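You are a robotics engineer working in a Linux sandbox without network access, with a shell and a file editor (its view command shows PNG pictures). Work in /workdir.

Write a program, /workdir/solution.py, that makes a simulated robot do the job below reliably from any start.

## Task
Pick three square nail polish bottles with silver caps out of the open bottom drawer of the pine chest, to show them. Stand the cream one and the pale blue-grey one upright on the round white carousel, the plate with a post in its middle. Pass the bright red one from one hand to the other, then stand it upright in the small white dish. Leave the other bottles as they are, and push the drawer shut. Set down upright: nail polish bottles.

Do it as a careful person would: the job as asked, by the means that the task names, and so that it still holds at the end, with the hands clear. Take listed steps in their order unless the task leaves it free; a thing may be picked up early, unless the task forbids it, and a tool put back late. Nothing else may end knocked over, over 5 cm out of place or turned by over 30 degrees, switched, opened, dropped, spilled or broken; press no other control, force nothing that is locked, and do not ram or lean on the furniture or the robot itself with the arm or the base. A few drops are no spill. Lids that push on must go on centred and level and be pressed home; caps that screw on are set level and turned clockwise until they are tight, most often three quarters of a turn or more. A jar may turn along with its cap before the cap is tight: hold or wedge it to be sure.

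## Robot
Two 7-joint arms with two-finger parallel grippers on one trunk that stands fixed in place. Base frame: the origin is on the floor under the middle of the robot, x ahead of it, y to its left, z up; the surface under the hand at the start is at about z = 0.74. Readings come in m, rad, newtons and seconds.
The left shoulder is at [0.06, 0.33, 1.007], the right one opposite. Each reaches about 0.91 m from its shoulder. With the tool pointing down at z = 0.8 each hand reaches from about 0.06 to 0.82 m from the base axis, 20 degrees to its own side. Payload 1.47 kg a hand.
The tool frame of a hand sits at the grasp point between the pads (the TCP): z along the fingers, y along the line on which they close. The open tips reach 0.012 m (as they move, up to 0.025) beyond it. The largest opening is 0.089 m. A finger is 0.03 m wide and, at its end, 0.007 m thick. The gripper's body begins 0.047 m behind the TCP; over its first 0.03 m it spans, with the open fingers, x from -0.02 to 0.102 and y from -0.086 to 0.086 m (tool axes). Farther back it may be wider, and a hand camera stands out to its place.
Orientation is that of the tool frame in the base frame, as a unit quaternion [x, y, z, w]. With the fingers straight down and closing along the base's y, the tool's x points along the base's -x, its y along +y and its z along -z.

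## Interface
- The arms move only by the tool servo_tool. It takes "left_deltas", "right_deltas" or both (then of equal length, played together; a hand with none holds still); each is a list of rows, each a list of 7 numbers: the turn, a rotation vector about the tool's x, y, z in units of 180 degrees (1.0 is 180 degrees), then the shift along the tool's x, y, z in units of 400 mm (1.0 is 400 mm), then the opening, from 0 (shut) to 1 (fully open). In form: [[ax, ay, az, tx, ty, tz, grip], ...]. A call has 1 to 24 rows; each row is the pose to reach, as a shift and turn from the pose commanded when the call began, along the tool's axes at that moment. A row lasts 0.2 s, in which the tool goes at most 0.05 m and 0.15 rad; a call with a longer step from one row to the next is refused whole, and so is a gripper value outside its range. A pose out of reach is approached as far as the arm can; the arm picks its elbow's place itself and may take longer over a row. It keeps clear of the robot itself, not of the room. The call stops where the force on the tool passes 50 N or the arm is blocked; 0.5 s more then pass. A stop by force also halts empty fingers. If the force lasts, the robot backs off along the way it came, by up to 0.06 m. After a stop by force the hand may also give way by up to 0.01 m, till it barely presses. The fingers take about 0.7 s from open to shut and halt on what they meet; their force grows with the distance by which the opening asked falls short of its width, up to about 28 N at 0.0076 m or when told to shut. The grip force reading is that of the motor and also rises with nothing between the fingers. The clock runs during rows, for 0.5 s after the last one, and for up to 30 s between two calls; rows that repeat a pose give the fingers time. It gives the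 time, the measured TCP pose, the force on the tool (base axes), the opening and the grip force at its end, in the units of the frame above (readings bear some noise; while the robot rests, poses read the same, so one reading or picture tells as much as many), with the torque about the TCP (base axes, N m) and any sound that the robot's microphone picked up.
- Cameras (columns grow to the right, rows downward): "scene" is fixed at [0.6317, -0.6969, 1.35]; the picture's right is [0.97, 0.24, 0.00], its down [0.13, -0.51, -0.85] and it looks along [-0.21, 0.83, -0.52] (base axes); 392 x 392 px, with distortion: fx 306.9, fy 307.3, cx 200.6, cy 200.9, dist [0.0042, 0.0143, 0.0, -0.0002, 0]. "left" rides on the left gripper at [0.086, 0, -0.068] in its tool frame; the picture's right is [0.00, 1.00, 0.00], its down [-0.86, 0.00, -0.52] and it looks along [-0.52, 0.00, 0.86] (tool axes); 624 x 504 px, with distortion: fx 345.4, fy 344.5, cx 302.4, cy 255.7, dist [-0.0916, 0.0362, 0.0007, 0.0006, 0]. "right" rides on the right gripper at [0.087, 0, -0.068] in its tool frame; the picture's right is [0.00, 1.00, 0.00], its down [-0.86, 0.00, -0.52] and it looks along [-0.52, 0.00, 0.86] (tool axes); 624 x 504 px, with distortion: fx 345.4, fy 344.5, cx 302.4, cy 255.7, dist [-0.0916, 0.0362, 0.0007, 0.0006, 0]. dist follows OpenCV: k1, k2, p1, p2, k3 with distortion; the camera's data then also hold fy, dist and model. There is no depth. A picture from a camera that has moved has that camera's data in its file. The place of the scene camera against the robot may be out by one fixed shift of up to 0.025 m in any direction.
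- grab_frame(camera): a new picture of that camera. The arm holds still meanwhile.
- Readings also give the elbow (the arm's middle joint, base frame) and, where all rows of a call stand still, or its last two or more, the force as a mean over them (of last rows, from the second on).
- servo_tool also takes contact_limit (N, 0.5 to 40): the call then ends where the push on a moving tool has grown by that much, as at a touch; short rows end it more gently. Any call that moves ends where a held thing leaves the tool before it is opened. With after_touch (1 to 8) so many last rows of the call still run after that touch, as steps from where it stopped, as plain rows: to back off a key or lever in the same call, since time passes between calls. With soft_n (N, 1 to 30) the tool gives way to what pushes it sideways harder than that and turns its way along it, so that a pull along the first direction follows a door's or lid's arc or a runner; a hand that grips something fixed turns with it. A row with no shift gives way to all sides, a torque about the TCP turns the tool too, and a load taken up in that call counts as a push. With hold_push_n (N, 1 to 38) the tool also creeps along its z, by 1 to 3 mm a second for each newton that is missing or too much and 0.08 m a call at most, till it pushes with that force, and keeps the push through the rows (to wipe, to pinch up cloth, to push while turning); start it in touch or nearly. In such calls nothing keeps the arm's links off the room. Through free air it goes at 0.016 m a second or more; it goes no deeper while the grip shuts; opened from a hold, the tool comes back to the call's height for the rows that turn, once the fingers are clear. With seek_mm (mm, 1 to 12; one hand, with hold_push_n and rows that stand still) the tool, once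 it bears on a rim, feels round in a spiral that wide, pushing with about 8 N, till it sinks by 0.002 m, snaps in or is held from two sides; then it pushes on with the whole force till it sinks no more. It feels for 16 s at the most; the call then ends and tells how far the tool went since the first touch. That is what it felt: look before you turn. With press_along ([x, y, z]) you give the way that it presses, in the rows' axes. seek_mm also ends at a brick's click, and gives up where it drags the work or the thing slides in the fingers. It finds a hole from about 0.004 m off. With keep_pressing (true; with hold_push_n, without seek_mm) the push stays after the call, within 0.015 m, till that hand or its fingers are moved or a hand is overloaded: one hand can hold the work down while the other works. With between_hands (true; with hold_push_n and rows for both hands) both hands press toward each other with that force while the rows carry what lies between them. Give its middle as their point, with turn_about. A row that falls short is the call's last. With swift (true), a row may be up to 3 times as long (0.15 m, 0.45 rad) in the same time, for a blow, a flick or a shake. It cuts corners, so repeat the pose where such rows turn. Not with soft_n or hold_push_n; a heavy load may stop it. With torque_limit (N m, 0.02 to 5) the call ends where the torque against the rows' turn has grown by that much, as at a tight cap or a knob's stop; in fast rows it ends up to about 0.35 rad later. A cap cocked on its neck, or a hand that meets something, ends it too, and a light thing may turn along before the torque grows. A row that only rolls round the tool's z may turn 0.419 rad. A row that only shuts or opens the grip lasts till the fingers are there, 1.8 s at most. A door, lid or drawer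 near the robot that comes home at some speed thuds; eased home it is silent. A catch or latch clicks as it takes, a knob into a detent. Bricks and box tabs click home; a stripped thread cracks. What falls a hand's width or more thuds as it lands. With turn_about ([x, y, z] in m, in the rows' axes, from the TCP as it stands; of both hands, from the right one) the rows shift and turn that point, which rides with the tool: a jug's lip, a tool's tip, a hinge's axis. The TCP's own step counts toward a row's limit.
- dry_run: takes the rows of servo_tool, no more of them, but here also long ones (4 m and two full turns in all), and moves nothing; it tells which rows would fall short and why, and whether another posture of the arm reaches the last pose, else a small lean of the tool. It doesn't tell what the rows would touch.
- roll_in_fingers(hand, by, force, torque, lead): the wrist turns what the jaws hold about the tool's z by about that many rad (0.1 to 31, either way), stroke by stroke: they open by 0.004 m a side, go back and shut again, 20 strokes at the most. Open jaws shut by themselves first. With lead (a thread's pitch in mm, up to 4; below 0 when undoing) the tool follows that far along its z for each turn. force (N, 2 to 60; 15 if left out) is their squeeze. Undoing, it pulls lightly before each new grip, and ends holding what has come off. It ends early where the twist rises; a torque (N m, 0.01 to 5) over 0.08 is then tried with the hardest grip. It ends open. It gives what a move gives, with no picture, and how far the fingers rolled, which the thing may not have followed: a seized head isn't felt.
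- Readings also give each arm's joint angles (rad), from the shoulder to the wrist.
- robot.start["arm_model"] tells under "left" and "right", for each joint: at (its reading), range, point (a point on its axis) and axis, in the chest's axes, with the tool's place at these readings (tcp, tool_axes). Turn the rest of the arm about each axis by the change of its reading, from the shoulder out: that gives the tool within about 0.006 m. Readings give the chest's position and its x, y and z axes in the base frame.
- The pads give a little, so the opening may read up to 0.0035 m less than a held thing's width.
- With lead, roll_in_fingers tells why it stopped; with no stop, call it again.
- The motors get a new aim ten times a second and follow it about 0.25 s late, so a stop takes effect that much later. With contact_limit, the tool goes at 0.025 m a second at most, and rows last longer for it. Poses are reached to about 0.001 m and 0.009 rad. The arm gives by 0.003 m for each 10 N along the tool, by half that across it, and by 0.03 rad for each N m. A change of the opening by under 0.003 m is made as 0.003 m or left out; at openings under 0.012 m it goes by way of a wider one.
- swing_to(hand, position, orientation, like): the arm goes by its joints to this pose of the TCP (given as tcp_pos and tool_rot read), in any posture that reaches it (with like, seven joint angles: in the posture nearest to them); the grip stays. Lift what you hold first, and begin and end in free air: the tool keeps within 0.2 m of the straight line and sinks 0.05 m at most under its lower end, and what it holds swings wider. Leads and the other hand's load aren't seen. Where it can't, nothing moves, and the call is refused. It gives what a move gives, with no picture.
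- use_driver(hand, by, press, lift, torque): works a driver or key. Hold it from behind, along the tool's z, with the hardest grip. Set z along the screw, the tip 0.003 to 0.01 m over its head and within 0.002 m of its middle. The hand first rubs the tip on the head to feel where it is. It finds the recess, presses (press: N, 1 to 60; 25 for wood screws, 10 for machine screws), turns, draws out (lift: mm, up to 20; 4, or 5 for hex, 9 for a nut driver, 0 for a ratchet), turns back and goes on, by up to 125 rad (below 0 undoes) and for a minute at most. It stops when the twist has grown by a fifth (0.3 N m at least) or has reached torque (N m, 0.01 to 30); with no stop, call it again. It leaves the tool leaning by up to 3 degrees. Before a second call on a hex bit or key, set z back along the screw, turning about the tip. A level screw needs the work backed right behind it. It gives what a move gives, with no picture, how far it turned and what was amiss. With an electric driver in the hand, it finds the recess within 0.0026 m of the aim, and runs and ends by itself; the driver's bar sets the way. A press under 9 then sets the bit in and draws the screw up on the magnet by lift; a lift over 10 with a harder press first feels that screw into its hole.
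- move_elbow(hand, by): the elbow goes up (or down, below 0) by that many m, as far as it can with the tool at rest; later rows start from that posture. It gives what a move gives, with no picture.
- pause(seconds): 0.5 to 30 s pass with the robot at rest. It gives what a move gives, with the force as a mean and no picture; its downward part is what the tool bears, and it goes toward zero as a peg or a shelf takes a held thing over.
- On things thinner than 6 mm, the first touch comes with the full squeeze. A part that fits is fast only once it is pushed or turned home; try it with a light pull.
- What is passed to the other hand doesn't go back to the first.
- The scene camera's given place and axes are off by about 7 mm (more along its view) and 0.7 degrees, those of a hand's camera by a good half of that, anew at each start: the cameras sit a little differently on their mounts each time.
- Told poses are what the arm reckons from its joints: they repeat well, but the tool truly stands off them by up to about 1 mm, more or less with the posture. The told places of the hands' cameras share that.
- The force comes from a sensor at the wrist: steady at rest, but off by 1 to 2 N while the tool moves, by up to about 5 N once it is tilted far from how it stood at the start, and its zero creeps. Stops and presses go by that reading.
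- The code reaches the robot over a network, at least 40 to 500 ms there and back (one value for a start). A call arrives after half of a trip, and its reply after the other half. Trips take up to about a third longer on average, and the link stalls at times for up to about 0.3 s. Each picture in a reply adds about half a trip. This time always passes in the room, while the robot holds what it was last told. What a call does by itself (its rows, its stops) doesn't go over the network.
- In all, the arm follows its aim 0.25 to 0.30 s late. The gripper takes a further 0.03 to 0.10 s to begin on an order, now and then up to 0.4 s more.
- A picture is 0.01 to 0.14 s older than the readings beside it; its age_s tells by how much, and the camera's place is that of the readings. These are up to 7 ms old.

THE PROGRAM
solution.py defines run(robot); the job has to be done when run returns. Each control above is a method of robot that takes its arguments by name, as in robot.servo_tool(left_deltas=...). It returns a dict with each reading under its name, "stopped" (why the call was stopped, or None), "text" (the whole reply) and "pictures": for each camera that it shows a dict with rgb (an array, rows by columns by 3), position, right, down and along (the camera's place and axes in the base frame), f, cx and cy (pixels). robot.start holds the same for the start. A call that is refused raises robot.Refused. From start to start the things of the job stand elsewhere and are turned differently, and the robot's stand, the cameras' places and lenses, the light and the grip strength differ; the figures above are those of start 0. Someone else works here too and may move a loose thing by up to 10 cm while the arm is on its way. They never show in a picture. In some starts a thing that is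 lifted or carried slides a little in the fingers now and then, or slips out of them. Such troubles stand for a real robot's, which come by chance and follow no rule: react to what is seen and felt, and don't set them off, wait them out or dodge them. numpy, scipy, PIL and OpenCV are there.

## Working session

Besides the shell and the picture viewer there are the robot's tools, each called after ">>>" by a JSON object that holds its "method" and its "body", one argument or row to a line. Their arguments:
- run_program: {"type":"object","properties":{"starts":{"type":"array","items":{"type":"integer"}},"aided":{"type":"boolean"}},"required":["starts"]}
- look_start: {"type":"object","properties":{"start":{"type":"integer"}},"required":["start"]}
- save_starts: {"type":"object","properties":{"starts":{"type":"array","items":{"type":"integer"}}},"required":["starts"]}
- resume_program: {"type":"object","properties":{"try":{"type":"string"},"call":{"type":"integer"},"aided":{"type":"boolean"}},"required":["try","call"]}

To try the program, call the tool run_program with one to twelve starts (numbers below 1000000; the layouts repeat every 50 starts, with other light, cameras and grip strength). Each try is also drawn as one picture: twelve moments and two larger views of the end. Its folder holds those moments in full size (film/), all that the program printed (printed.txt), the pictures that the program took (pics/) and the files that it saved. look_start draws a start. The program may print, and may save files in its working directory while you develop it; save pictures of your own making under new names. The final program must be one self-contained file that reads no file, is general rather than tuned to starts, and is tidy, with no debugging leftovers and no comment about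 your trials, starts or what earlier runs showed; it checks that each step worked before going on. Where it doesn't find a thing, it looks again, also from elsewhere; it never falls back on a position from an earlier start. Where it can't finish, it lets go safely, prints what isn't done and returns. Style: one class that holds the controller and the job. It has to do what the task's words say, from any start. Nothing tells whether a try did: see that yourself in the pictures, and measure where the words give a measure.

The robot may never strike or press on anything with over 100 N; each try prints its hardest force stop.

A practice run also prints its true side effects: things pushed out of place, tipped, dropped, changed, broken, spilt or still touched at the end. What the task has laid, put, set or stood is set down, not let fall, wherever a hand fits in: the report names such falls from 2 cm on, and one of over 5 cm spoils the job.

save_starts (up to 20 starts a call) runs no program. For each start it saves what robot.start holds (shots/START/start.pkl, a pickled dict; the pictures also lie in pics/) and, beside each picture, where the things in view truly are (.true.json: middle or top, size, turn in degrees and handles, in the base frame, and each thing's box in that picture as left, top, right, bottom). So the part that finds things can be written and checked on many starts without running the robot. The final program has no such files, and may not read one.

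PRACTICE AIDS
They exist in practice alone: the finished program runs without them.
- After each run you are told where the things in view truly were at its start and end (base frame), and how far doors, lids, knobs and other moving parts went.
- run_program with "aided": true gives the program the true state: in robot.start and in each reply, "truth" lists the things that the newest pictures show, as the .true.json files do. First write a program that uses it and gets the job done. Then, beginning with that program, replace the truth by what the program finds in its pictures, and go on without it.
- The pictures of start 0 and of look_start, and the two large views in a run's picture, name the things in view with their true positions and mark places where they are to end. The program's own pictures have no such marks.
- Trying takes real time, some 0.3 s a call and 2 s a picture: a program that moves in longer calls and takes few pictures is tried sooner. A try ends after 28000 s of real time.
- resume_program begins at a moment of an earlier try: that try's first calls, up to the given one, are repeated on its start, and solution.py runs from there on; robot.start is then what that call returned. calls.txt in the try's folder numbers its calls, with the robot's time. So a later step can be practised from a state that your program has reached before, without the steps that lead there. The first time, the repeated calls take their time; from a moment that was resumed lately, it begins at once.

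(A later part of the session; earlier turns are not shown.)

>>> {"method": "run_program", "body": {
  "starts": [1,3,4,7,10,14],
  "aided": true
}}

```text
start 1: the program ran to its end; ended at 129 s after 75 calls; force stops 0; side effects: none; picture: runs/007_start1/film.png
truly, at the start (base frame, m): nail polish bottle middle [0.766, 0.174, 0.827], turned -78.0 degrees; polish carousel top [0.41, 0.25, 0.758], turned -90.0 degrees; nail polish bottle middle [0.802, 0.166, 0.828], turned -84.0 degrees; nail polish bottle middle [0.789, 0.125, 0.828], turned -90.0 degrees; trinket dish middle [0.344, 0.052, 0.752], turned -76.0 degrees; bottom drawer middle [0.743, 0.052, 0.831], slid to 0.253 (shut 0.0, open 0.27); brush cap middle [0.617, 0.021, 0.84], turned -94.0 degrees; brush cap middle [0.62, 0.065, 0.84], turned -94.0 degrees; brush cap middle [0.645, -0.062, 0.836], turned -60.0 degrees; brush cap middle [0.645, 0.029, 0.84], turned -94.0 degrees; nail polish bottle middle [0.617, 0.021, 0.826], turned -94.0 degrees; brush cap middle [0.646, 0.057, 0.84], turned -94.0 degrees; brush cap middle [0.623, 0.111, 0.84], turned -94.0 degrees; nail polish bottle middle [0.62, 0.065, 0.826], turned -94.0 degrees; brush cap middle [0.648, 0.085, 0.84], turned -94.0 degrees; nail polish bottle middle [0.645, 0.029, 0.826], turned -94.0 degrees
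truly, at the end (base frame, m): polish carousel top [0.41, 0.25, 0.758], turned -89.0 degrees; nail polish bottle middle [0.395, 0.205, 0.785], turned -64.0 degrees; nail polish bottle middle [0.345, 0.05, 0.774], turned -170.0 degrees; trinket dish middle [0.344, 0.052, 0.752], turned -76.0 degrees; bottom drawer middle [0.996, 0.052, 0.831], slid to -0.0 (shut 0.0, open 0.27); brush cap middle [0.395, 0.205, 0.801], turned -64.0 degrees; buffing block middle [0.63, 0.34, 0.752], turned -86.0 degrees; middle drawer middle [0.996, 0.052, 0.985], slid to 0.0 (shut 0.0, open 0.27); swatch plate middle [0.55, 0.34, 0.745], turned -90.0 degrees; carousel plate middle [0.41, 0.25, 0.767], turned to 1.3 degrees (shut 0.0, open 360.0); brush cap middle [0.67, -0.195, 0.78], turned -90.0 degrees; brush cap middle [0.345, 0.05, 0.791], turned -170.0 degrees; top drawer middle [0.996, 0.052, 1.139], slid to 0.0 (shut 0.0, open 0.27); brush cap middle [0.74, -0.195, 0.78], turned -90.0 degrees; top coat bottle middle [0.67, -0.195, 0.765], turned -90.0 degrees; gel polish bottle middle [0.74, -0.195, 0.765], turned -90.0 degrees
truly, parts that move: bottom drawer slides from 0 (shut) to 270 (open) mm: 253 at the start, -0 to 253 on the way, -0 at the end; carousel plate turns from 0 (shut) to 360 (open) degrees: -0 at the start, -0 to 1.4 on the way, 1.3 at the end; middle drawer slides from 0 (shut) to 270 (open) mm: 0 at the start, 0 to 0 on the way, 0 at the end; top drawer slides from 0 (shut) to 270 (open) mm: 0 at the start, 0 to 0 on the way, 0 at the end
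right [-29.1  -0.3  32.6] tilt 0 yaw -76.0 
 97.7 right [0.346 0.042 0.775] err [0.6 0.2 4.8] 0.1 stopped in row 8 (right hand): the force on the tool changed by as much as was asked; the commanded pose now l F [0.0, 0.1, 0.3] w 0.0333 26.9 [0.745, 0.346, -0.115, 2.417, 1.751, 0.874, -2.667] []
      EVENT 3 right [-17.1  -0.6  23.9] tilt 0 yaw -76.0 (same frame)
 98.8 right [0.346 0.042 0.78 ] err [-0.9 -0.3 -0.1] 0.0  F [0.0, 0.4, 0.1] w 0.0496 0.2 [0.745, 0.342, -0.115, 2.419, 1.751, 0.874, -2.669] []
      EVENT 2 world [345.  50. 774.] tilt 0 yaw -170.0 
      EVENT 3 world [344.  52. 752.] tilt 0 yaw -76.0 
100.8 right [ 0.355 -0.006  0.814] err [-0.6 -0.3  0.1] 0.1  F [0.0, 0.4, 0.1] w 0.0496 0.1 [0.675, 0.19, -0.18, 2.513, 1.576, 0.92, -2.592] []
102.9 right [ 0.355 -0.006  0.964] err [-0.8  0.2  1. ] 0.1  F [0.3, 0.3, -0.1] w 0.0496 0.1 [0.651, -0.236, -0.159, 2.524, 1.215, 0.935, -2.073] []
106.7 right [ 0.33 -0.28  1.1 ] err [-0.1  0.   0.3] 0.4  F [-0.2, 0.9, 0.5] w 0.0496 0.1 [0.539, -0.71, -0.223, 2.246, -0.147, 1.588, -2.782] []
109.0 left [0.517 0.112 1.021] err [-1.  -0.3  0.2] 0.2  F [0.0, 0.3, 0.7] w 0.0 21.1 [-0.091, -0.33, 0.541, 2.473, -0.927, 0.264, -1.817] []
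110.8 left [0.532 0.112 0.901] err [-0.5 -1.1  0.4] 0.3  F [-0.1, 0.1, 0.5] w 0.0 21.2 [-0.328, 0.045, 0.805, 2.391, -1.833, 0.398, -0.99] []
113.3 left [0.557 0.112 0.901] err [-7.  -0.2  0.8] 0.4 stopped in row 10 (left hand): the force on the tool changed by as much as was asked; the commanded pose now l F [-0.4, 0.2, 0.4] w 0.0 21.1 [-0.326, 0.108, 0.789, 2.34, -1.841, 0.417, -1.026] []
118.3 left [0.667 0.112 0.901] err [-3.9 -0.2  0.1] 0.3  F [-11.3, 3.8, 4.0] w 0.0 21.3 [-0.267, 0.456, 0.693, 1.984, -1.826, 0.482, -1.281] []
      EVENT 0 world [879. 174. 827.] tilt 0 yaw -78.0 (same frame)
123.3 left [0.787 0.112 0.901] err [-3.4 -0.4  0.3] 0.2  F [-10.6, 4.2, 2.8] w 0.0 20.3 [-0.185, 0.806, 0.658, 1.511, -1.67, 0.517, -1.649] []
      EVENT 0 world [999. 174. 827.] tilt 0 yaw -78.0 (same frame)
126.7 left [0.817 0.112 0.901] err [-14.1  -0.8   0.3] 0.3 stopped in row 14 (left hand): the force on the tool changed by as much as was asked; the commanded pose now l F [-3.1, 1.5, 2.0] w 0.0 21.4 [-0.164, 0.864, 0.651, 1.421, -1.635, 0.518, -1.717] ['heard: thud']
      EVENT 0 world [1019.  174.  827.] tilt 0 yaw -78.0 (same frame)
129.0 left [0.653 0.111 1.001] err [ 0.9 -0.7 -0.1] 0.5  F [-0.2, 0.1, 0.0] w 0.0888 0.0 [-0.546, 0.428, 1.096, 1.805, -0.86, 0.792, -2.206] []

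start 3: the program ran to its end; ended at 131 s after 75 calls; force stops 0; side effects: none; picture: runs/007_start3/film.png
truly, at the start (base frame, m): nail polish bottle middle [0.716, 0.124, 0.827], turned -78.0 degrees; polish carousel top [0.36, 0.2, 0.758], turned -90.0 degrees; nail polish bottle middle [0.752, 0.116, 0.828], turned -84.0 degrees; nail polish bottle middle [0.739, 0.075, 0.828], turned -90.0 degrees; trinket dish middle [0.342, -0.075, 0.752], turned 175.0 degrees; bottom drawer middle [0.693, 0.002, 0.831], slid to 0.253 (shut 0.0, open 0.27); brush cap middle [0.567, -0.029, 0.84], turned -94.0 degrees; brush cap middle [0.57, 0.015, 0.84], turned -94.0 degrees; brush cap middle [0.595, -0.112, 0.836], turned -60.0 degrees; brush cap middle [0.575, 0.094, 0.84], turned -94.0 degrees; brush cap middle [0.595, -0.021, 0.84], turned -94.0 degrees; carousel plate middle [0.36, 0.2, 0.767], turned to -0.0 degrees (shut 0.0, open 360.0); brush cap middle [0.602, 0.125, 0.84], turned -94.0 degrees; brush cap middle [0.596, 0.007, 0.84], turned -94.0 degrees; nail polish bottle middle [0.567, -0.029, 0.826], turned -94.0 degrees; brush cap middle [0.573, 0.061, 0.84], turned -94.0 degrees
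truly, at the end (base frame, m): nail polish bottle middle [0.318, 0.225, 0.784], turned -58.0 degrees; polish carousel top [0.36, 0.2, 0.758], turned -89.0 degrees; nail polish bottle middle [0.345, 0.154, 0.785], turned -64.0 degrees; nail polish bottle middle [0.342, -0.073, 0.774], turned -170.0 degrees; trinket dish middle [0.342, -0.075, 0.752], turned 175.0 degrees; bottom drawer middle [0.946, 0.002, 0.831], slid to -0.0 (shut 0.0, open 0.27); brush cap middle [0.345, 0.154, 0.801], turned -64.0 degrees; buffing block middle [0.58, 0.29, 0.752], turned -86.0 degrees; middle drawer middle [0.946, 0.002, 0.985], slid to 0.0 (shut 0.0, open 0.27); brush cap middle [0.342, -0.073, 0.791], turned -170.0 degrees; swatch plate middle [0.5, 0.29, 0.745], turned -90.0 degrees; carousel plate middle [0.36, 0.2, 0.767], turned to 0.9 degrees (shut 0.0, open 360.0); brush cap middle [0.62, -0.245, 0.78], turned -90.0 degrees; top drawer middle [0.946, 0.002, 1.139], slid to 0.0 (shut 0.0, open 0.27); brush cap middle [0.318, 0.225, 0.8], turned -58.0 degrees; brush cap middle [0.69, -0.245, 0.78], turned -90.0 degrees
truly, parts that move: bottom drawer slides from 0 (shut) to 270 (open) mm: 253 at the start, -0 to 253 on the way, -0 at the end; carousel plate turns from 0 (shut) to 360 (open) degrees: -0 at the start, -0 to 0.9 on the way, 0.9 at the end; middle drawer slides from 0 (shut) to 270 (open) mm: 0 at the start, 0 to 0 on the way, 0 at the end; top drawer slides from 0 (shut) to 270 (open) mm: 0 at the start, 0 to 0 on the way, 0 at the end
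, -2.402] []
 97.2 right [ 0.344 -0.085  0.795] err [-0.   0.5 -1. ] 0.2  F [0.0, -0.1, 0.1] w 0.0333 28.3 [0.644, 0.183, -0.37, 2.618, 1.457, 1.03, -2.717] []
      EVENT 3 right [-29.    0.   31.6] tilt 0 yaw 175.0 
 99.7 right [ 0.344 -0.085  0.775] err [-0.   0.8  3.3] 0.3 stopped in row 9 (right hand): the force on the tool changed by as much as was asked; the commanded pose now l F [-0.2, -0.4, 0.6] w 0.0333 27.7 [0.686, 0.253, -0.408, 2.601, 1.504, 1.054, -2.77] []
      EVENT 3 right [-16.3  -0.   22.4] tilt 0 yaw 175.0 (same frame)
100.7 right [ 0.344 -0.084  0.778] err [-0.1  0.   0. ] 0.1  F [-0.2, 0.0, -0.4] w 0.0495 0.1 [0.686, 0.253, -0.407, 2.601, 1.504, 1.054, -2.77] []
      EVENT 2 world [342. -73. 774.] tilt 0 yaw -170.0 
      EVENT 3 world [342. -75. 752.] tilt 0 yaw 175.0 
102.7 right [ 0.352 -0.132  0.813] err [ 0.1 -0.4 -0. ] 0.4  F [0.0, 0.1, -0.1] w 0.0495 0.0 [0.604, 0.113, -0.501, 2.635, 1.278, 1.089, -2.691] []
104.9 right [ 0.352 -0.132  0.963] err [-1.2 -0.1 -0.2] 0.3  F [0.2, 0.0, 0.2] w 0.0495 0.1 [0.532, -0.398, -0.44, 2.634, 0.904, 1.136, -2.135] []
108.8 right [ 0.33 -0.28  1.1 ] err [-1.7 -0.3  0.3] 0.4  F [-0.1, 0.0, -0.3] w 0.0495 0.0 [0.593, -0.724, -0.257, 2.248, -0.171, 1.595, -2.751] []
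111.1 left [0.467 0.062 1.021] err [-0.3  0.3 -0.1] 0.3  F [-1.3, -1.0, 0.7] w 0.0 21.1 [-0.129, -0.461, 0.766, 2.517, -0.686, 0.323, -1.861] []
113.1 left [0.482 0.062 0.901] err [-0.   0.4 -0.5] 0.3  F [-0.9, -1.2, 0.9] w 0.0 22.0 [-0.93, -0.637, 1.468, 2.525, -1.035, -0.089, -1.321] []
115.6 left [0.507 0.062 0.901] err [-7.4  0.2 -0.6] 0.3 stopped in row 10 (left hand): the force on the tool changed by as much as was asked; the commanded pose now l F [-1.0, -1.0, 0.8] w 0.0 22.1 [-1.03, -0.641, 1.527, 2.478, -1.037, -0.112, -1.332] []
120.6 left [0.617 0.062 0.901] err [-5.8  0.2 -0.1] 0.3  F [-15.1, 2.3, 2.4] w 0.0 22.6 [-1.656, -0.586, 1.983, 2.145, -1.014, -0.086, -1.484] []
125.9 left [0.737 0.062 0.901] err [ 1.   0.4 -0.1] 0.4  F [-14.0, 2.1, 1.7] w 0.0 21.8 [-2.316, -0.682, 2.571, 1.707, -0.801, 0.056, -1.84] []
128.9 left [0.767 0.062 0.901] err [-14.4   0.1   0.5] 0.5 stopped in row 12 (left hand): the force on the tool changed by as much as was asked; the commanded pose now l F [-4.8, 0.3, 1.6] w 0.0 21.6 [-2.379, -0.707, 2.634, 1.648, -0.764, 0.08, -1.895] ['heard: thud']
131.2 left [0.603 0.062 1.002] err [-0.6  1.1 -0.5] 0.5  F [-0.4, -0.9, 0.3] w 0.0887 0.1 [-2.154, -0.154, 2.646, 1.962, -0.312, 0.597, -2.409] []

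start 4: the program ran to its end; ended at 140 s after 75 calls; force stops 0; side effects: none; picture: runs/007_start4/film.png
truly, at the start (base frame, m): nail polish bottle middle [0.716, 0.024, 0.827], turned -78.0 degrees; polish carousel top [0.36, 0.1, 0.758], turned -90.0 degrees; nail polish bottle middle [0.752, 0.016, 0.828], turned -84.0 degrees; nail polish bottle middle [0.739, -0.025, 0.828], turned -90.0 degrees; trinket dish middle [0.342, -0.138, 0.752], turned 15.0 degrees; bottom drawer middle [0.693, -0.098, 0.831], slid to 0.253 (shut 0.0, open 0.27); brush cap middle [0.567, -0.129, 0.84], turned -94.0 degrees; brush cap middle [0.57, -0.085, 0.84], turned -94.0 degrees; brush cap middle [0.595, -0.121, 0.84], turned -94.0 degrees; brush cap middle [0.573, -0.039, 0.84], turned -94.0 degrees; carousel plate middle [0.36, 0.1, 0.767], turned to -0.0 degrees (shut 0.0, open 360.0); brush cap middle [0.596, -0.093, 0.84], turned -94.0 degrees; brush cap middle [0.595, -0.212, 0.836], turned -60.0 degrees; brush cap middle [0.598, -0.065, 0.84], turned -94.0 degrees; nail polish bottle middle [0.567, -0.129, 0.826], turned -94.0 degrees; brush cap middle [0.575, -0.006, 0.84], turned -94.0 degrees
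truly, at the end (base frame, m): polish carousel top [0.36, 0.1, 0.758], turned -90.0 degrees; nail polish bottle middle [0.345, 0.054, 0.785], turned -64.0 degrees; nail polish bottle middle [0.342, -0.137, 0.774], turned -170.0 degrees; trinket dish middle [0.342, -0.138, 0.752], turned 15.0 degrees; bottom drawer middle [0.946, -0.098, 0.831], slid to -0.0 (shut 0.0, open 0.27); brush cap middle [0.342, -0.137, 0.791], turned -170.0 degrees; brush cap middle [0.345, 0.054, 0.801], turned -64.0 degrees; buffing block middle [0.58, 0.19, 0.752], turned -86.0 degrees; middle drawer middle [0.946, -0.098, 0.985], slid to 0.0 (shut 0.0, open 0.27); swatch plate middle [0.5, 0.19, 0.745], turned -90.0 degrees; carousel plate middle [0.36, 0.1, 0.767], turned to 0.4 degrees (shut 0.0, open 360.0); brush cap middle [0.62, -0.345, 0.78], turned -90.0 degrees; top drawer middle [0.946, -0.098, 1.139], slid to 0.0 (shut 0.0, open 0.27); brush cap middle [0.69, -0.345, 0.78], turned -90.0 degrees; top coat bottle middle [0.62, -0.345, 0.765], turned -90.0 degrees; gel polish bottle middle [0.69, -0.345, 0.765], turned -90.0 degrees
truly, parts that move: bottom drawer slides from 0 (shut) to 270 (open) mm: 253 at the start, -0 to 253 on the way, -0 at the end; carousel plate turns from 0 (shut) to 360 (open) degrees: -0 at the start, -0 to 0.4 on the way, 0.4 at the end; middle drawer slides from 0 (shut) to 270 (open) mm: 0 at the start, 0 to 0 on the way, 0 at the end; top drawer slides from 0 (shut) to 270 (open) mm: 0 at the start, 0 to 0 on the way, 0 at the end
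lt 0 yaw 15.0 
105.9 right [ 0.344 -0.148  0.775] err [-0.2  0.5  3.7] 0.2 stopped in row 9 (right hand): the force on the tool changed by as much as was asked; the commanded pose now l F [0.2, -0.3, 0.4] w 0.0331 27.8 [0.876, 0.305, -0.808, 2.623, 1.379, 1.222, -2.836] []
      EVENT 3 right [-16.5   0.1  22.8] tilt 0 yaw 15.0 (same frame)
107.0 right [ 0.344 -0.147  0.779] err [-0.1  0.1  0. ] 0.0  F [-0.1, 0.0, -0.2] w 0.0495 0.0 [0.876, 0.305, -0.808, 2.625, 1.379, 1.222, -2.836] []
      EVENT 2 world [ 342. -137.  774.] tilt 0 yaw -170.0 
      EVENT 3 world [ 342. -138.  752.] tilt 0 yaw 15.0 
109.2 right [ 0.352 -0.196  0.813] err [-0.3  0.2  0.4] 0.4  F [0.1, 0.3, -0.3] w 0.0495 0.0 [0.819, 0.157, -0.927, 2.623, 1.134, 1.22, -2.742] []
111.8 right [ 0.352 -0.196  0.963] err [0.1 0.4 0.4] 0.3  F [-0.2, 0.3, -0.3] w 0.0495 0.0 [0.686, -0.494, -0.78, 2.616, 0.653, 1.178, -2.086] []
115.8 right [ 0.33 -0.28  1.1 ] err [0.  1.3 0.1] 0.4  F [0.2, -0.3, -0.2] w 0.0495 0.1 [0.81, -0.757, -0.379, 2.234, -0.262, 1.628, -2.627] []
118.7 left [ 0.467 -0.038  1.021] err [-1.  -0.8 -0.1] 0.3  F [-1.1, -0.2, 1.2] w 0.0 22.4 [0.578, -0.061, 0.332, 2.19, -1.101, 0.719, -1.466] []
120.7 left [ 0.482 -0.038  0.901] err [-0.6 -0.3  0.6] 0.5  F [-1.4, -0.4, 1.2] w 0.0 21.9 [0.571, 0.19, 0.311, 2.21, -1.491, 0.674, -1.068] []
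123.4 left [ 0.507 -0.038  0.901] err [-7.7 -0.4  0.7] 0.3 stopped in row 10 (left hand): the force on the tool changed by as much as was asked; the commanded pose now l F [-1.4, -0.4, 1.1] w 0.0 21.5 [0.553, 0.223, 0.297, 2.169, -1.503, 0.656, -1.087] []
128.5 left [ 0.617 -0.038  0.901] err [-5.3 -1.   0.4] 0.3  F [-12.6, 4.1, 4.5] w 0.0 22.0 [0.471, 0.456, 0.234, 1.857, -1.492, 0.578, -1.271] []
      EVENT 0 world [828.  24. 827.] tilt 0 yaw -78.0 (same frame)
133.8 left [ 0.737 -0.038  0.901] err [ 0.1 -1.3  0. ] 0.3  F [-12.8, 2.5, 3.2] w 0.0 22.2 [0.387, 0.777, 0.236, 1.389, -1.333, 0.543, -1.595] []
      EVENT 0 world [953.  24. 827.] tilt 0 yaw -78.0 (same frame)
137.1 left [ 0.767 -0.038  0.901] err [-14.3  -0.5   1. ] 0.4 stopped in row 13 (left hand): the force on the tool changed by as much as was asked; the commanded pose now l F [-4.3, 0.4, 2.2] w 0.0 21.7 [0.377, 0.82, 0.243, 1.321, -1.304, 0.546, -1.649] ['heard: thud']
      EVENT 0 world [969.  24. 827.] tilt 0 yaw -78.0 (same frame)
139.4 left [ 0.603 -0.038  1.002] err [-0.5  1.4 -2.2] 0.4  F [-0.8, -0.4, 0.8] w 0.0889 0.1 [0.215, 0.379, 0.55, 1.662, -0.728, 0.848, -2.04] []

start 7: the program ran to its end; ended at 134 s after 75 calls; force stops 0; side effects: none; picture: runs/007_start7/film.png
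truly, at the start (base frame, m): nail polish bottle middle [0.716, 0.124, 0.827], turned -78.0 degrees; polish carousel top [0.36, 0.2, 0.758], turned -90.0 degrees; nail polish bottle middle [0.752, 0.116, 0.828], turned -84.0 degrees; nail polish bottle middle [0.739, 0.075, 0.828], turned -90.0 degrees; trinket dish middle [0.339, -0.314, 0.752], turned 43.0 degrees; bottom drawer middle [0.693, 0.002, 0.831], slid to 0.253 (shut 0.0, open 0.27); brush cap middle [0.567, -0.029, 0.84], turned -94.0 degrees; brush cap middle [0.595, -0.112, 0.836], turned -60.0 degrees; carousel plate middle [0.36, 0.2, 0.767], turned to -0.0 degrees (shut 0.0, open 360.0); brush cap middle [0.575, 0.094, 0.84], turned -94.0 degrees; brush cap middle [0.57, 0.015, 0.84], turned -94.0 degrees; brush cap middle [0.595, -0.021, 0.84], turned -94.0 degrees; brush cap middle [0.573, 0.061, 0.84], turned -94.0 degrees; brush cap middle [0.602, 0.125, 0.84], turned -94.0 degrees; nail polish bottle middle [0.567, -0.029, 0.826], turned -94.0 degrees; brush cap middle [0.596, 0.007, 0.84], turned -94.0 degrees
truly, at the end (base frame, m): nail polish bottle middle [0.319, 0.225, 0.784], turned -58.0 degrees; polish carousel top [0.36, 0.2, 0.758], turned -90.0 degrees; nail polish bottle middle [0.346, 0.154, 0.785], turned -64.0 degrees; nail polish bottle middle [0.339, -0.315, 0.774], turned -171.0 degrees; trinket dish middle [0.339, -0.314, 0.752], turned 43.0 degrees; bottom drawer middle [0.946, 0.002, 0.831], slid to 0.0 (shut 0.0, open 0.27); brush cap middle [0.339, -0.315, 0.791], turned -171.0 degrees; brush cap middle [0.346, 0.154, 0.801], turned -64.0 degrees; buffing block middle [0.58, 0.29, 0.752], turned -86.0 degrees; middle drawer middle [0.946, 0.002, 0.985], slid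 to 0.0 (shut 0.0, open 0.27); swatch plate middle [0.5, 0.29, 0.745], turned -90.0 degrees; carousel plate middle [0.36, 0.2, 0.767], turned to 0.0 degrees (shut 0.0, open 360.0); brush cap middle [0.62, -0.245, 0.78], turned -90.0 degrees; top drawer middle [0.946, 0.002, 1.139], slid to 0.0 (shut 0.0, open 0.27); brush cap middle [0.319, 0.225, 0.8], turned -58.0 degrees; brush cap middle [0.69, -0.245, 0.78], turned -90.0 degrees
truly, parts that move: bottom drawer slides from 0 (shut) to 270 (open) mm: 253 at the start, -0 to 253 on the way, 0 at the end; carousel plate turns from 0 (shut) to 360 (open) degrees: -0 at the start, -0 to 0.1 on the way, 0 at the end; remover pump head slides from 0 (shut) to 12 (open) mm: -0 at the start, -0 to -0 on the way, -0 at the end; middle drawer slides from 0 (shut) to 270 (open) mm: 0 at the start, 0 to 0 on the way, 0 at the end; top drawer slides from 0 (shut) to 270 (open) mm: 0 at the start, 0 to 0 on the way, 0 at the end
ld [ 339. -314.  752.] tilt 0 yaw 43.0 
104.6 right [ 0.349 -0.372  0.815] err [-0.   0.6  0.2] 0.1  F [0.3, 0.3, 0.5] w 0.0499 0.1 [0.414, 0.508, -1.061, 2.347, 0.897, 1.625, -3.03] []
107.0 right [ 0.349 -0.372  0.965] err [-0.5  0.7  0.2] 0.2  F [0.6, 0.7, 0.2] w 0.0499 0.0 [0.621, -0.267, -1.211, 2.323, 0.456, 1.585, -2.393] []
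      EVENT 1 world [575.  94. 827.] tilt 0 yaw -94.0 (same frame)
      EVENT 2 world [ 339. -314.  752.] tilt 0 yaw 43.0 
110.9 right [ 0.33 -0.28  1.1 ] err [-0.3  1.2  0.2] 0.3  F [0.2, 0.4, 0.5] w 0.0499 0.0 [0.77, -0.75, -0.356, 2.238, -0.244, 1.62, -2.649] []
      EVENT 2 world [573.  61. 827.] tilt 0 yaw -94.0 (same frame)
113.2 left [0.467 0.062 1.021] err [-0.7  0.8  0.1] 0.2  F [-0.1, 0.2, 0.4] w 0.0 15.7 [0.211, -0.356, 0.457, 2.48, -0.958, 0.45, -1.672] []
      EVENT 1 world [573.  61. 827.] tilt 0 yaw -94.0 (same frame)
      EVENT 2 world [575.  94. 827.] tilt 0 yaw -94.0 (same frame)
115.0 left [0.482 0.062 0.901] err [-0.5  0.6  0.2] 0.4  F [0.0, -0.2, 0.2] w 0.0 15.8 [0.054, -0.021, 0.609, 2.452, -1.669, 0.487, -0.986] []
117.6 left [0.507 0.062 0.901] err [-7.9  0.9 -0.1] 0.5 stopped in row 10 (left hand): the force on the tool changed by as much as was asked; the commanded pose now l F [-0.4, 0.4, 0.3] w 0.0 15.6 [0.045, 0.03, 0.595, 2.405, -1.693, 0.494, -1.0] []
122.7 left [0.617 0.062 0.901] err [-4.4  0.6 -0.1] 0.2  F [-10.7, 3.7, 3.0] w 0.0 15.4 [0.017, 0.333, 0.513, 2.072, -1.726, 0.499, -1.187] []
      EVENT 1 world [686.  61. 827.] tilt 0 yaw -94.0 (same frame)
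      EVENT 2 world [688.  94. 827.] tilt 0 yaw -94.0 (same frame)
127.7 left [0.737 0.062 0.901] err [-3.6  0.2  0.2] 0.3  F [-10.5, 3.3, 2.8] w 0.0 15.0 [0.031, 0.653, 0.463, 1.642, -1.604, 0.49, -1.492] []
      EVENT 1 world [807.  61. 827.] tilt 0 yaw -94.0 (same frame)
      EVENT 2 world [809.  94. 827.] tilt 0 yaw -94.0 (same frame)
131.3 left [0.767 0.062 0.901] err [-14.8   0.6   0.5] 0.3 stopped in row 15 (left hand): the force on the tool changed by as much as was asked; the commanded pose now l F [-1.9, 0.6, 1.2] w 0.0 15.5 [0.037, 0.703, 0.457, 1.566, -1.574, 0.49, -1.55] ['heard: thud']
      EVENT 1 world [826.  61. 827.] tilt 0 yaw -94.0 (same frame)
      EVENT 2 world [828.  94. 827.] tilt 0 yaw -94.0 (same frame)
133.6 left [0.602 0.063 1.002] err [ 0.3 -0.1  0.2] 0.3  F [-0.2, 0.2, -0.2] w 0.0888 0.0 [-0.274, 0.213, 0.846, 1.92, -0.653, 0.712, -2.194] []
      EVENT 2 world [823.  15. 826.] tilt 0 yaw -94.0 (same frame)

start 10: the program ran to its end; ended at 155 s after 75 calls; force stops 0; side effects: none; picture: runs/007_start10/film.png
truly, at the start (base frame, m): nail polish bottle middle [0.716, 0.174, 0.827], turned -78.0 degrees; polish carousel top [0.36, 0.25, 0.758], turned -90.0 degrees; nail polish bottle middle [0.752, 0.166, 0.828], turned -84.0 degrees; nail polish bottle middle [0.739, 0.125, 0.828], turned -90.0 degrees; trinket dish middle [0.457, -0.027, 0.752], turned 155.0 degrees; bottom drawer middle [0.693, 0.052, 0.831], slid to 0.253 (shut 0.0, open 0.27); brush cap middle [0.595, -0.062, 0.836], turned -60.0 degrees; brush cap middle [0.567, 0.021, 0.84], turned -94.0 degrees; brush cap middle [0.595, 0.029, 0.84], turned -94.0 degrees; brush cap middle [0.57, 0.065, 0.84], turned -94.0 degrees; nail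 polish bottle middle [0.567, 0.021, 0.826], turned -94.0 degrees; nail polish bottle middle [0.595, -0.062, 0.823], turned -60.0 degrees; brush cap middle [0.596, 0.057, 0.84], turned -94.0 degrees; brush cap middle [0.631, -0.019, 0.833], turned -120.0 degrees; nail polish bottle middle [0.595, 0.029, 0.826], turned -94.0 degrees; nail polish bottle middle [0.57, 0.065, 0.826], turned -94.0 degrees
truly, at the end (base frame, m): nail polish bottle middle [0.318, 0.276, 0.784], turned -58.0 degrees; polish carousel top [0.36, 0.25, 0.758], turned -90.0 degrees; nail polish bottle middle [0.345, 0.204, 0.785], turned -64.0 degrees; nail polish bottle middle [0.458, -0.025, 0.774], turned 155.0 degrees; trinket dish middle [0.457, -0.027, 0.752], turned 155.0 degrees; bottom drawer middle [0.946, 0.052, 0.831], slid to -0.0 (shut 0.0, open 0.27); brush cap middle [0.458, -0.025, 0.791], turned 155.0 degrees; brush cap middle [0.345, 0.204, 0.801], turned -64.0 degrees; buffing block middle [0.58, 0.34, 0.752], turned -86.0 degrees; middle drawer middle [0.946, 0.052, 0.985], slid to 0.0 (shut 0.0, open 0.27); swatch plate middle [0.5, 0.34, 0.745], turned -90.0 degrees; carousel plate middle [0.36, 0.25, 0.767], turned to 0.4 degrees (shut 0.0, open 360.0); brush cap middle [0.62, -0.195, 0.78], turned -90.0 degrees; top drawer middle [0.946, 0.052, 1.139], slid to 0.0 (shut 0.0, open 0.27); brush cap middle [0.318, 0.276, 0.8], turned -58.0 degrees; brush cap middle [0.69, -0.195, 0.78], turned -90.0 degrees
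truly, parts that move: bottom drawer slides from 0 (shut) to 270 (open) mm: 253 at the start, -0 to 253 on the way, -0 at the end; carousel plate turns from 0 (shut) to 360 (open) degrees: -0 at the start, -0 to 0.4 on the way, 0.4 at the end; middle drawer slides from 0 (shut) to 270 (open) mm: 0 at the start, 0 to 0 on the way, 0 at the end; top drawer slides from 0 (shut) to 270 (open) mm: 0 at the start, 0 to 0 on the way, 0 at the end
.988, 0.536, -2.419] []
116.7 right [ 0.453 -0.036  0.795] err [0.8 0.5 1. ] 0.2  F [-0.4, 0.0, 0.0] w 0.0333 27.6 [0.913, 0.288, -0.419, 2.471, 2.217, 0.745, -2.656] []
      EVENT 3 right [-30.8  -0.6  32.6] tilt 0 yaw 155.0 
119.5 right [ 0.453 -0.036  0.775] err [1.9 1.  3.4] 0.1 stopped in row 9 (right hand): the force on the tool changed by as much as was asked; the commanded pose now l F [-0.3, -0.1, 0.0] w 0.0333 27.8 [0.902, 0.351, -0.412, 2.456, 2.25, 0.787, -2.688] []
      EVENT 3 right [-16.9  -1.2  21.8] tilt 0 yaw 155.0 (same frame)
120.8 right [ 0.455 -0.035  0.778] err [-0.5 -0.9 -0.1] 0.0  F [-0.1, -0.3, -0.2] w 0.0495 0.1 [0.902, 0.349, -0.414, 2.459, 2.25, 0.789, -2.69] []
      EVENT 2 world [458. -25. 774.] tilt 0 yaw 155.0 
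      EVENT 3 world [457. -27. 752.] tilt 0 yaw 155.0 
122.8 right [ 0.434 -0.079  0.813] err [-0.2 -1.  -0.3] 0.1  F [-0.1, -0.1, -0.6] w 0.0495 0.0 [0.866, 0.134, -0.466, 2.608, 2.103, 0.738, -2.665] []
125.6 right [ 0.434 -0.079  0.963] err [-1.  -0.6 -0.4] 0.1  F [-0.1, -0.5, -0.4] w 0.0495 0.0 [0.852, -0.367, -0.363, 2.644, 1.503, 0.414, -1.991] []
130.5 right [ 0.33 -0.28  1.1 ] err [-2.  -0.9 -1. ] 0.5  F [0.5, -0.1, -0.3] w 0.0495 0.0 [0.705, -0.745, -0.325, 2.248, -0.22, 1.611, -2.679] []
132.7 left [0.467 0.112 1.021] err [-0.1 -0.4 -0.4] 0.3  F [0.1, -0.5, 0.1] w 0.0 21.8 [0.367, -0.436, 0.192, 2.583, -1.037, 0.403, -1.714] []
134.9 left [0.482 0.112 0.901] err [-0.7 -0.5 -0.4] 0.3  F [0.2, -0.5, -0.5] w 0.0 22.2 [0.195, -0.105, 0.335, 2.536, -1.792, 0.377, -0.949] []
137.6 left [0.507 0.112 0.901] err [-7.7 -0.1 -0.3] 0.3 stopped in row 9 (left hand): the force on the tool changed by as much as was asked; the commanded pose now li F [-0.4, -0.5, 0.1] w 0.0 22.1 [0.182, -0.054, 0.321, 2.484, -1.813, 0.375, -0.958] []
142.9 left [0.617 0.112 0.901] err [-4.8 -0.3 -0.6] 0.3  F [-11.0, 2.0, 3.1] w 0.0 22.2 [0.133, 0.25, 0.258, 2.136, -1.803, 0.34, -1.124] []
148.2 left [0.737 0.112 0.901] err [-4.5 -0.4 -0.7] 0.3  F [-11.0, 2.4, 3.2] w 0.0 21.7 [0.101, 0.567, 0.232, 1.719, -1.583, 0.309, -1.461] []
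151.9 left [0.767 0.112 0.901] err [-14.6  -0.6  -0.2] 0.2 stopped in row 15 (left hand): the force on the tool changed by as much as was asked; the commanded pose now l F [-3.5, -0.1, 2.0] w 0.0 22.1 [0.094, 0.621, 0.237, 1.642, -1.532, 0.307, -1.532] ['heard: thud']
154.5 left [0.603 0.111 1.001] err [ 0.6  0.4 -0.8] 0.3  F [-0.5, -0.5, 0.3] w 0.0888 0.0 [-0.195, 0.091, 0.641, 2.035, -0.478, 0.604, -2.379] []

start 14: the program ran to its end; ended at 128 s after 75 calls; force stops 0; side effects: none; picture: runs/007_start14/film.png
truly, at the start (base frame, m): nail polish bottle middle [0.716, 0.225, 0.827], turned -78.0 degrees; polish carousel top [0.36, 0.3, 0.758], turned -90.0 degrees; nail polish bottle middle [0.752, 0.217, 0.828], turned -84.0 degrees; nail polish bottle middle [0.739, 0.175, 0.828], turned -90.0 degrees; trinket dish middle [0.249, -0.298, 0.752], turned 8.0 degrees; bottom drawer middle [0.693, 0.103, 0.831], slid to 0.253 (shut 0.0, open 0.27); brush cap middle [0.595, -0.012, 0.836], turned -60.0 degrees; brush cap middle [0.567, 0.071, 0.84], turned -94.0 degrees; brush cap middle [0.595, 0.079, 0.84], turned -94.0 degrees; brush cap middle [0.57, 0.115, 0.84], turned -94.0 degrees; brush cap middle [0.596, 0.107, 0.84], turned -94.0 degrees; brush cap middle [0.631, 0.031, 0.833], turned -120.0 degrees; nail polish bottle middle [0.567, 0.071, 0.826], turned -94.0 degrees; brush cap middle [0.639, 0.056, 0.833], turned -50.0 degrees; brush cap middle [0.642, 0.084, 0.843], turned -98.0 degrees; brush cap middle [0.598, 0.135, 0.84], turned -94.0 degrees
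truly, at the end (base frame, m): polish carousel top [0.36, 0.3, 0.758], turned -90.0 degrees; nail polish bottle middle [0.345, 0.253, 0.785], turned -64.0 degrees; nail polish bottle middle [0.248, -0.297, 0.774], turned -170.0 degrees; trinket dish middle [0.249, -0.298, 0.752], turned 8.0 degrees; bottom drawer middle [0.946, 0.103, 0.831], slid to -0.0 (shut 0.0, open 0.27); brush cap middle [0.248, -0.297, 0.791], turned -170.0 degrees; brush cap middle [0.345, 0.253, 0.801], turned -64.0 degrees; buffing block middle [0.58, 0.39, 0.752], turned -86.0 degrees; middle drawer middle [0.946, 0.103, 0.985], slid to 0.0 (shut 0.0, open 0.27); swatch plate middle [0.5, 0.39, 0.745], turned -90.0 degrees; carousel plate middle [0.36, 0.3, 0.767], turned to 0.4 degrees (shut 0.0, open 360.0); brush cap middle [0.62, -0.145, 0.78], turned -90.0 degrees; top drawer middle [0.946, 0.103, 1.139], slid to 0.0 (shut 0.0, open 0.27); brush cap middle [0.69, -0.145, 0.78], turned -90.0 degrees; top coat bottle middle [0.62, -0.145, 0.765], turned -90.0 degrees; practice nail middle [0.51, -0.27, 0.753], turned -90.0 degrees
truly, parts that move: bottom drawer slides from 0 (shut) to 270 (open) mm: 253 at the start, -0 to 253 on the way, -0 at the end; carousel plate turns from 0 (shut) to 360 (open) degrees: -0 at the start, -0 to 0.4 on the way, 0.4 at the end; remover pump head slides from 0 (shut) to 12 (open) mm: -0 at the start, -0 to -0 on the way, -0 at the end; middle drawer slides from 0 (shut) to 270 (open) mm: 0 at the start, 0 to 0 on the way, 0 at the end; top drawer slides from 0 (shut) to 270 (open) mm: 0 at the start, 0 to 0 on the way, 0 at the end
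, 0.738, 1.192, -2.969] []
      EVENT 2 right [-18.3  -0.3  24.6] tilt 0 yaw 8.0 (same frame)
 97.9 right [ 0.251 -0.308  0.781] err [0. 0. 0.] 0.0  F [0.2, -0.2, -0.1] w 0.05 0.1 [-0.103, 0.115, -0.48, 2.772, 0.738, 1.192, -2.969] []
      EVENT 1 world [ 248. -297.  774.] tilt 0 yaw -170.0 
      EVENT 2 world [ 249. -298.  752.] tilt 0 yaw 8.0 
100.0 right [ 0.26  -0.356  0.816] err [-0.5  0.1  0.1] 0.2  F [0.2, 0.0, 0.0] w 0.05 0.0 [-0.175, 0.063, -0.555, 2.66, 0.571, 1.332, -2.899] []
102.0 right [ 0.26  -0.356  0.966] err [-1.1  0.8  0.3] 0.2  F [0.5, -0.1, -0.4] w 0.05 0.0 [-0.225, -0.415, -0.524, 2.566, 0.405, 1.689, -2.487] []
      EVENT 2 world [570. 115. 826.] tilt 0 yaw -94.0 (same frame)
105.8 right [ 0.33 -0.28  1.1 ] err [-0.3  1.9  0.5] 0.3  F [0.2, -0.1, 0.2] w 0.05 0.0 [0.248, -0.679, -0.035, 2.244, -0.024, 1.578, -2.927] []
107.9 left [0.467 0.163 1.021] err [-2.  -0.1  0.1] 0.3  F [-0.2, -0.2, -0.1] w 0.0 21.2 [1.857, -1.243, -0.939, 2.641, -1.74, 1.471, -1.634] []
109.7 left [0.482 0.163 0.901] err [-1.7 -0.4 -0.5] 0.4  F [-0.4, 0.1, -0.2] w 0.0 21.4 [1.892, -1.211, -1.342, 2.728, -2.117, 1.342, -1.443] []
112.3 left [0.507 0.163 0.901] err [-7.4 -0.7  0.1] 0.3 stopped in row 10 (left hand): the force on the tool changed by as much as was asked; the commanded pose now l F [-0.5, -0.2, -0.2] w 0.0 21.6 [1.918, -1.196, -1.375, 2.669, -2.129, 1.311, -1.459] []
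117.3 left [0.617 0.163 0.901] err [-5.7 -0.8  0.2] 0.1  F [-12.4, 3.0, 1.7] w 0.0 22.2 [2.112, -1.216, -1.541, 2.313, -2.183, 1.194, -1.602] []
      EVENT 0 world [827. 225. 827.] tilt 0 yaw -78.0 (same frame)
      EVENT 2 world [681. 115. 827.] tilt 0 yaw -94.0 (same frame)
122.5 left [0.737 0.163 0.901] err [ 0.8 -0.7  0.1] 0.2  F [-12.2, 1.2, 1.0] w 0.0 22.2 [2.365, -1.312, -1.653, 1.843, -2.189, 1.073, -1.817] []
      EVENT 0 world [954. 225. 827.] tilt 0 yaw -78.0 (same frame)
      EVENT 2 world [808. 115. 827.] tilt 0 yaw -94.0 (same frame)
125.6 left [0.767 0.163 0.901] err [-14.2  -0.6   0.2] 0.3 stopped in row 12 (left hand): the force on the tool changed by as much as was asked; the commanded pose now l F [-2.8, -0.6, 0.4] w 0.0 21.2 [2.398, -1.319, -1.663, 1.778, -2.176, 1.052, -1.847] []
      EVENT 0 world [969. 225. 827.] tilt 0 yaw -78.0 (same frame)
      EVENT 2 world [823. 115. 827.] tilt 0 yaw -94.0 (same frame)
127.8 left [0.603 0.162 1.001] err [-1.1  2.  -2.3] 0.6  F [0.3, -0.2, -0.3] w 0.0888 0.1 [2.173, -1.148, -1.276, 2.039, -1.553, 1.405, -1.965] []
```

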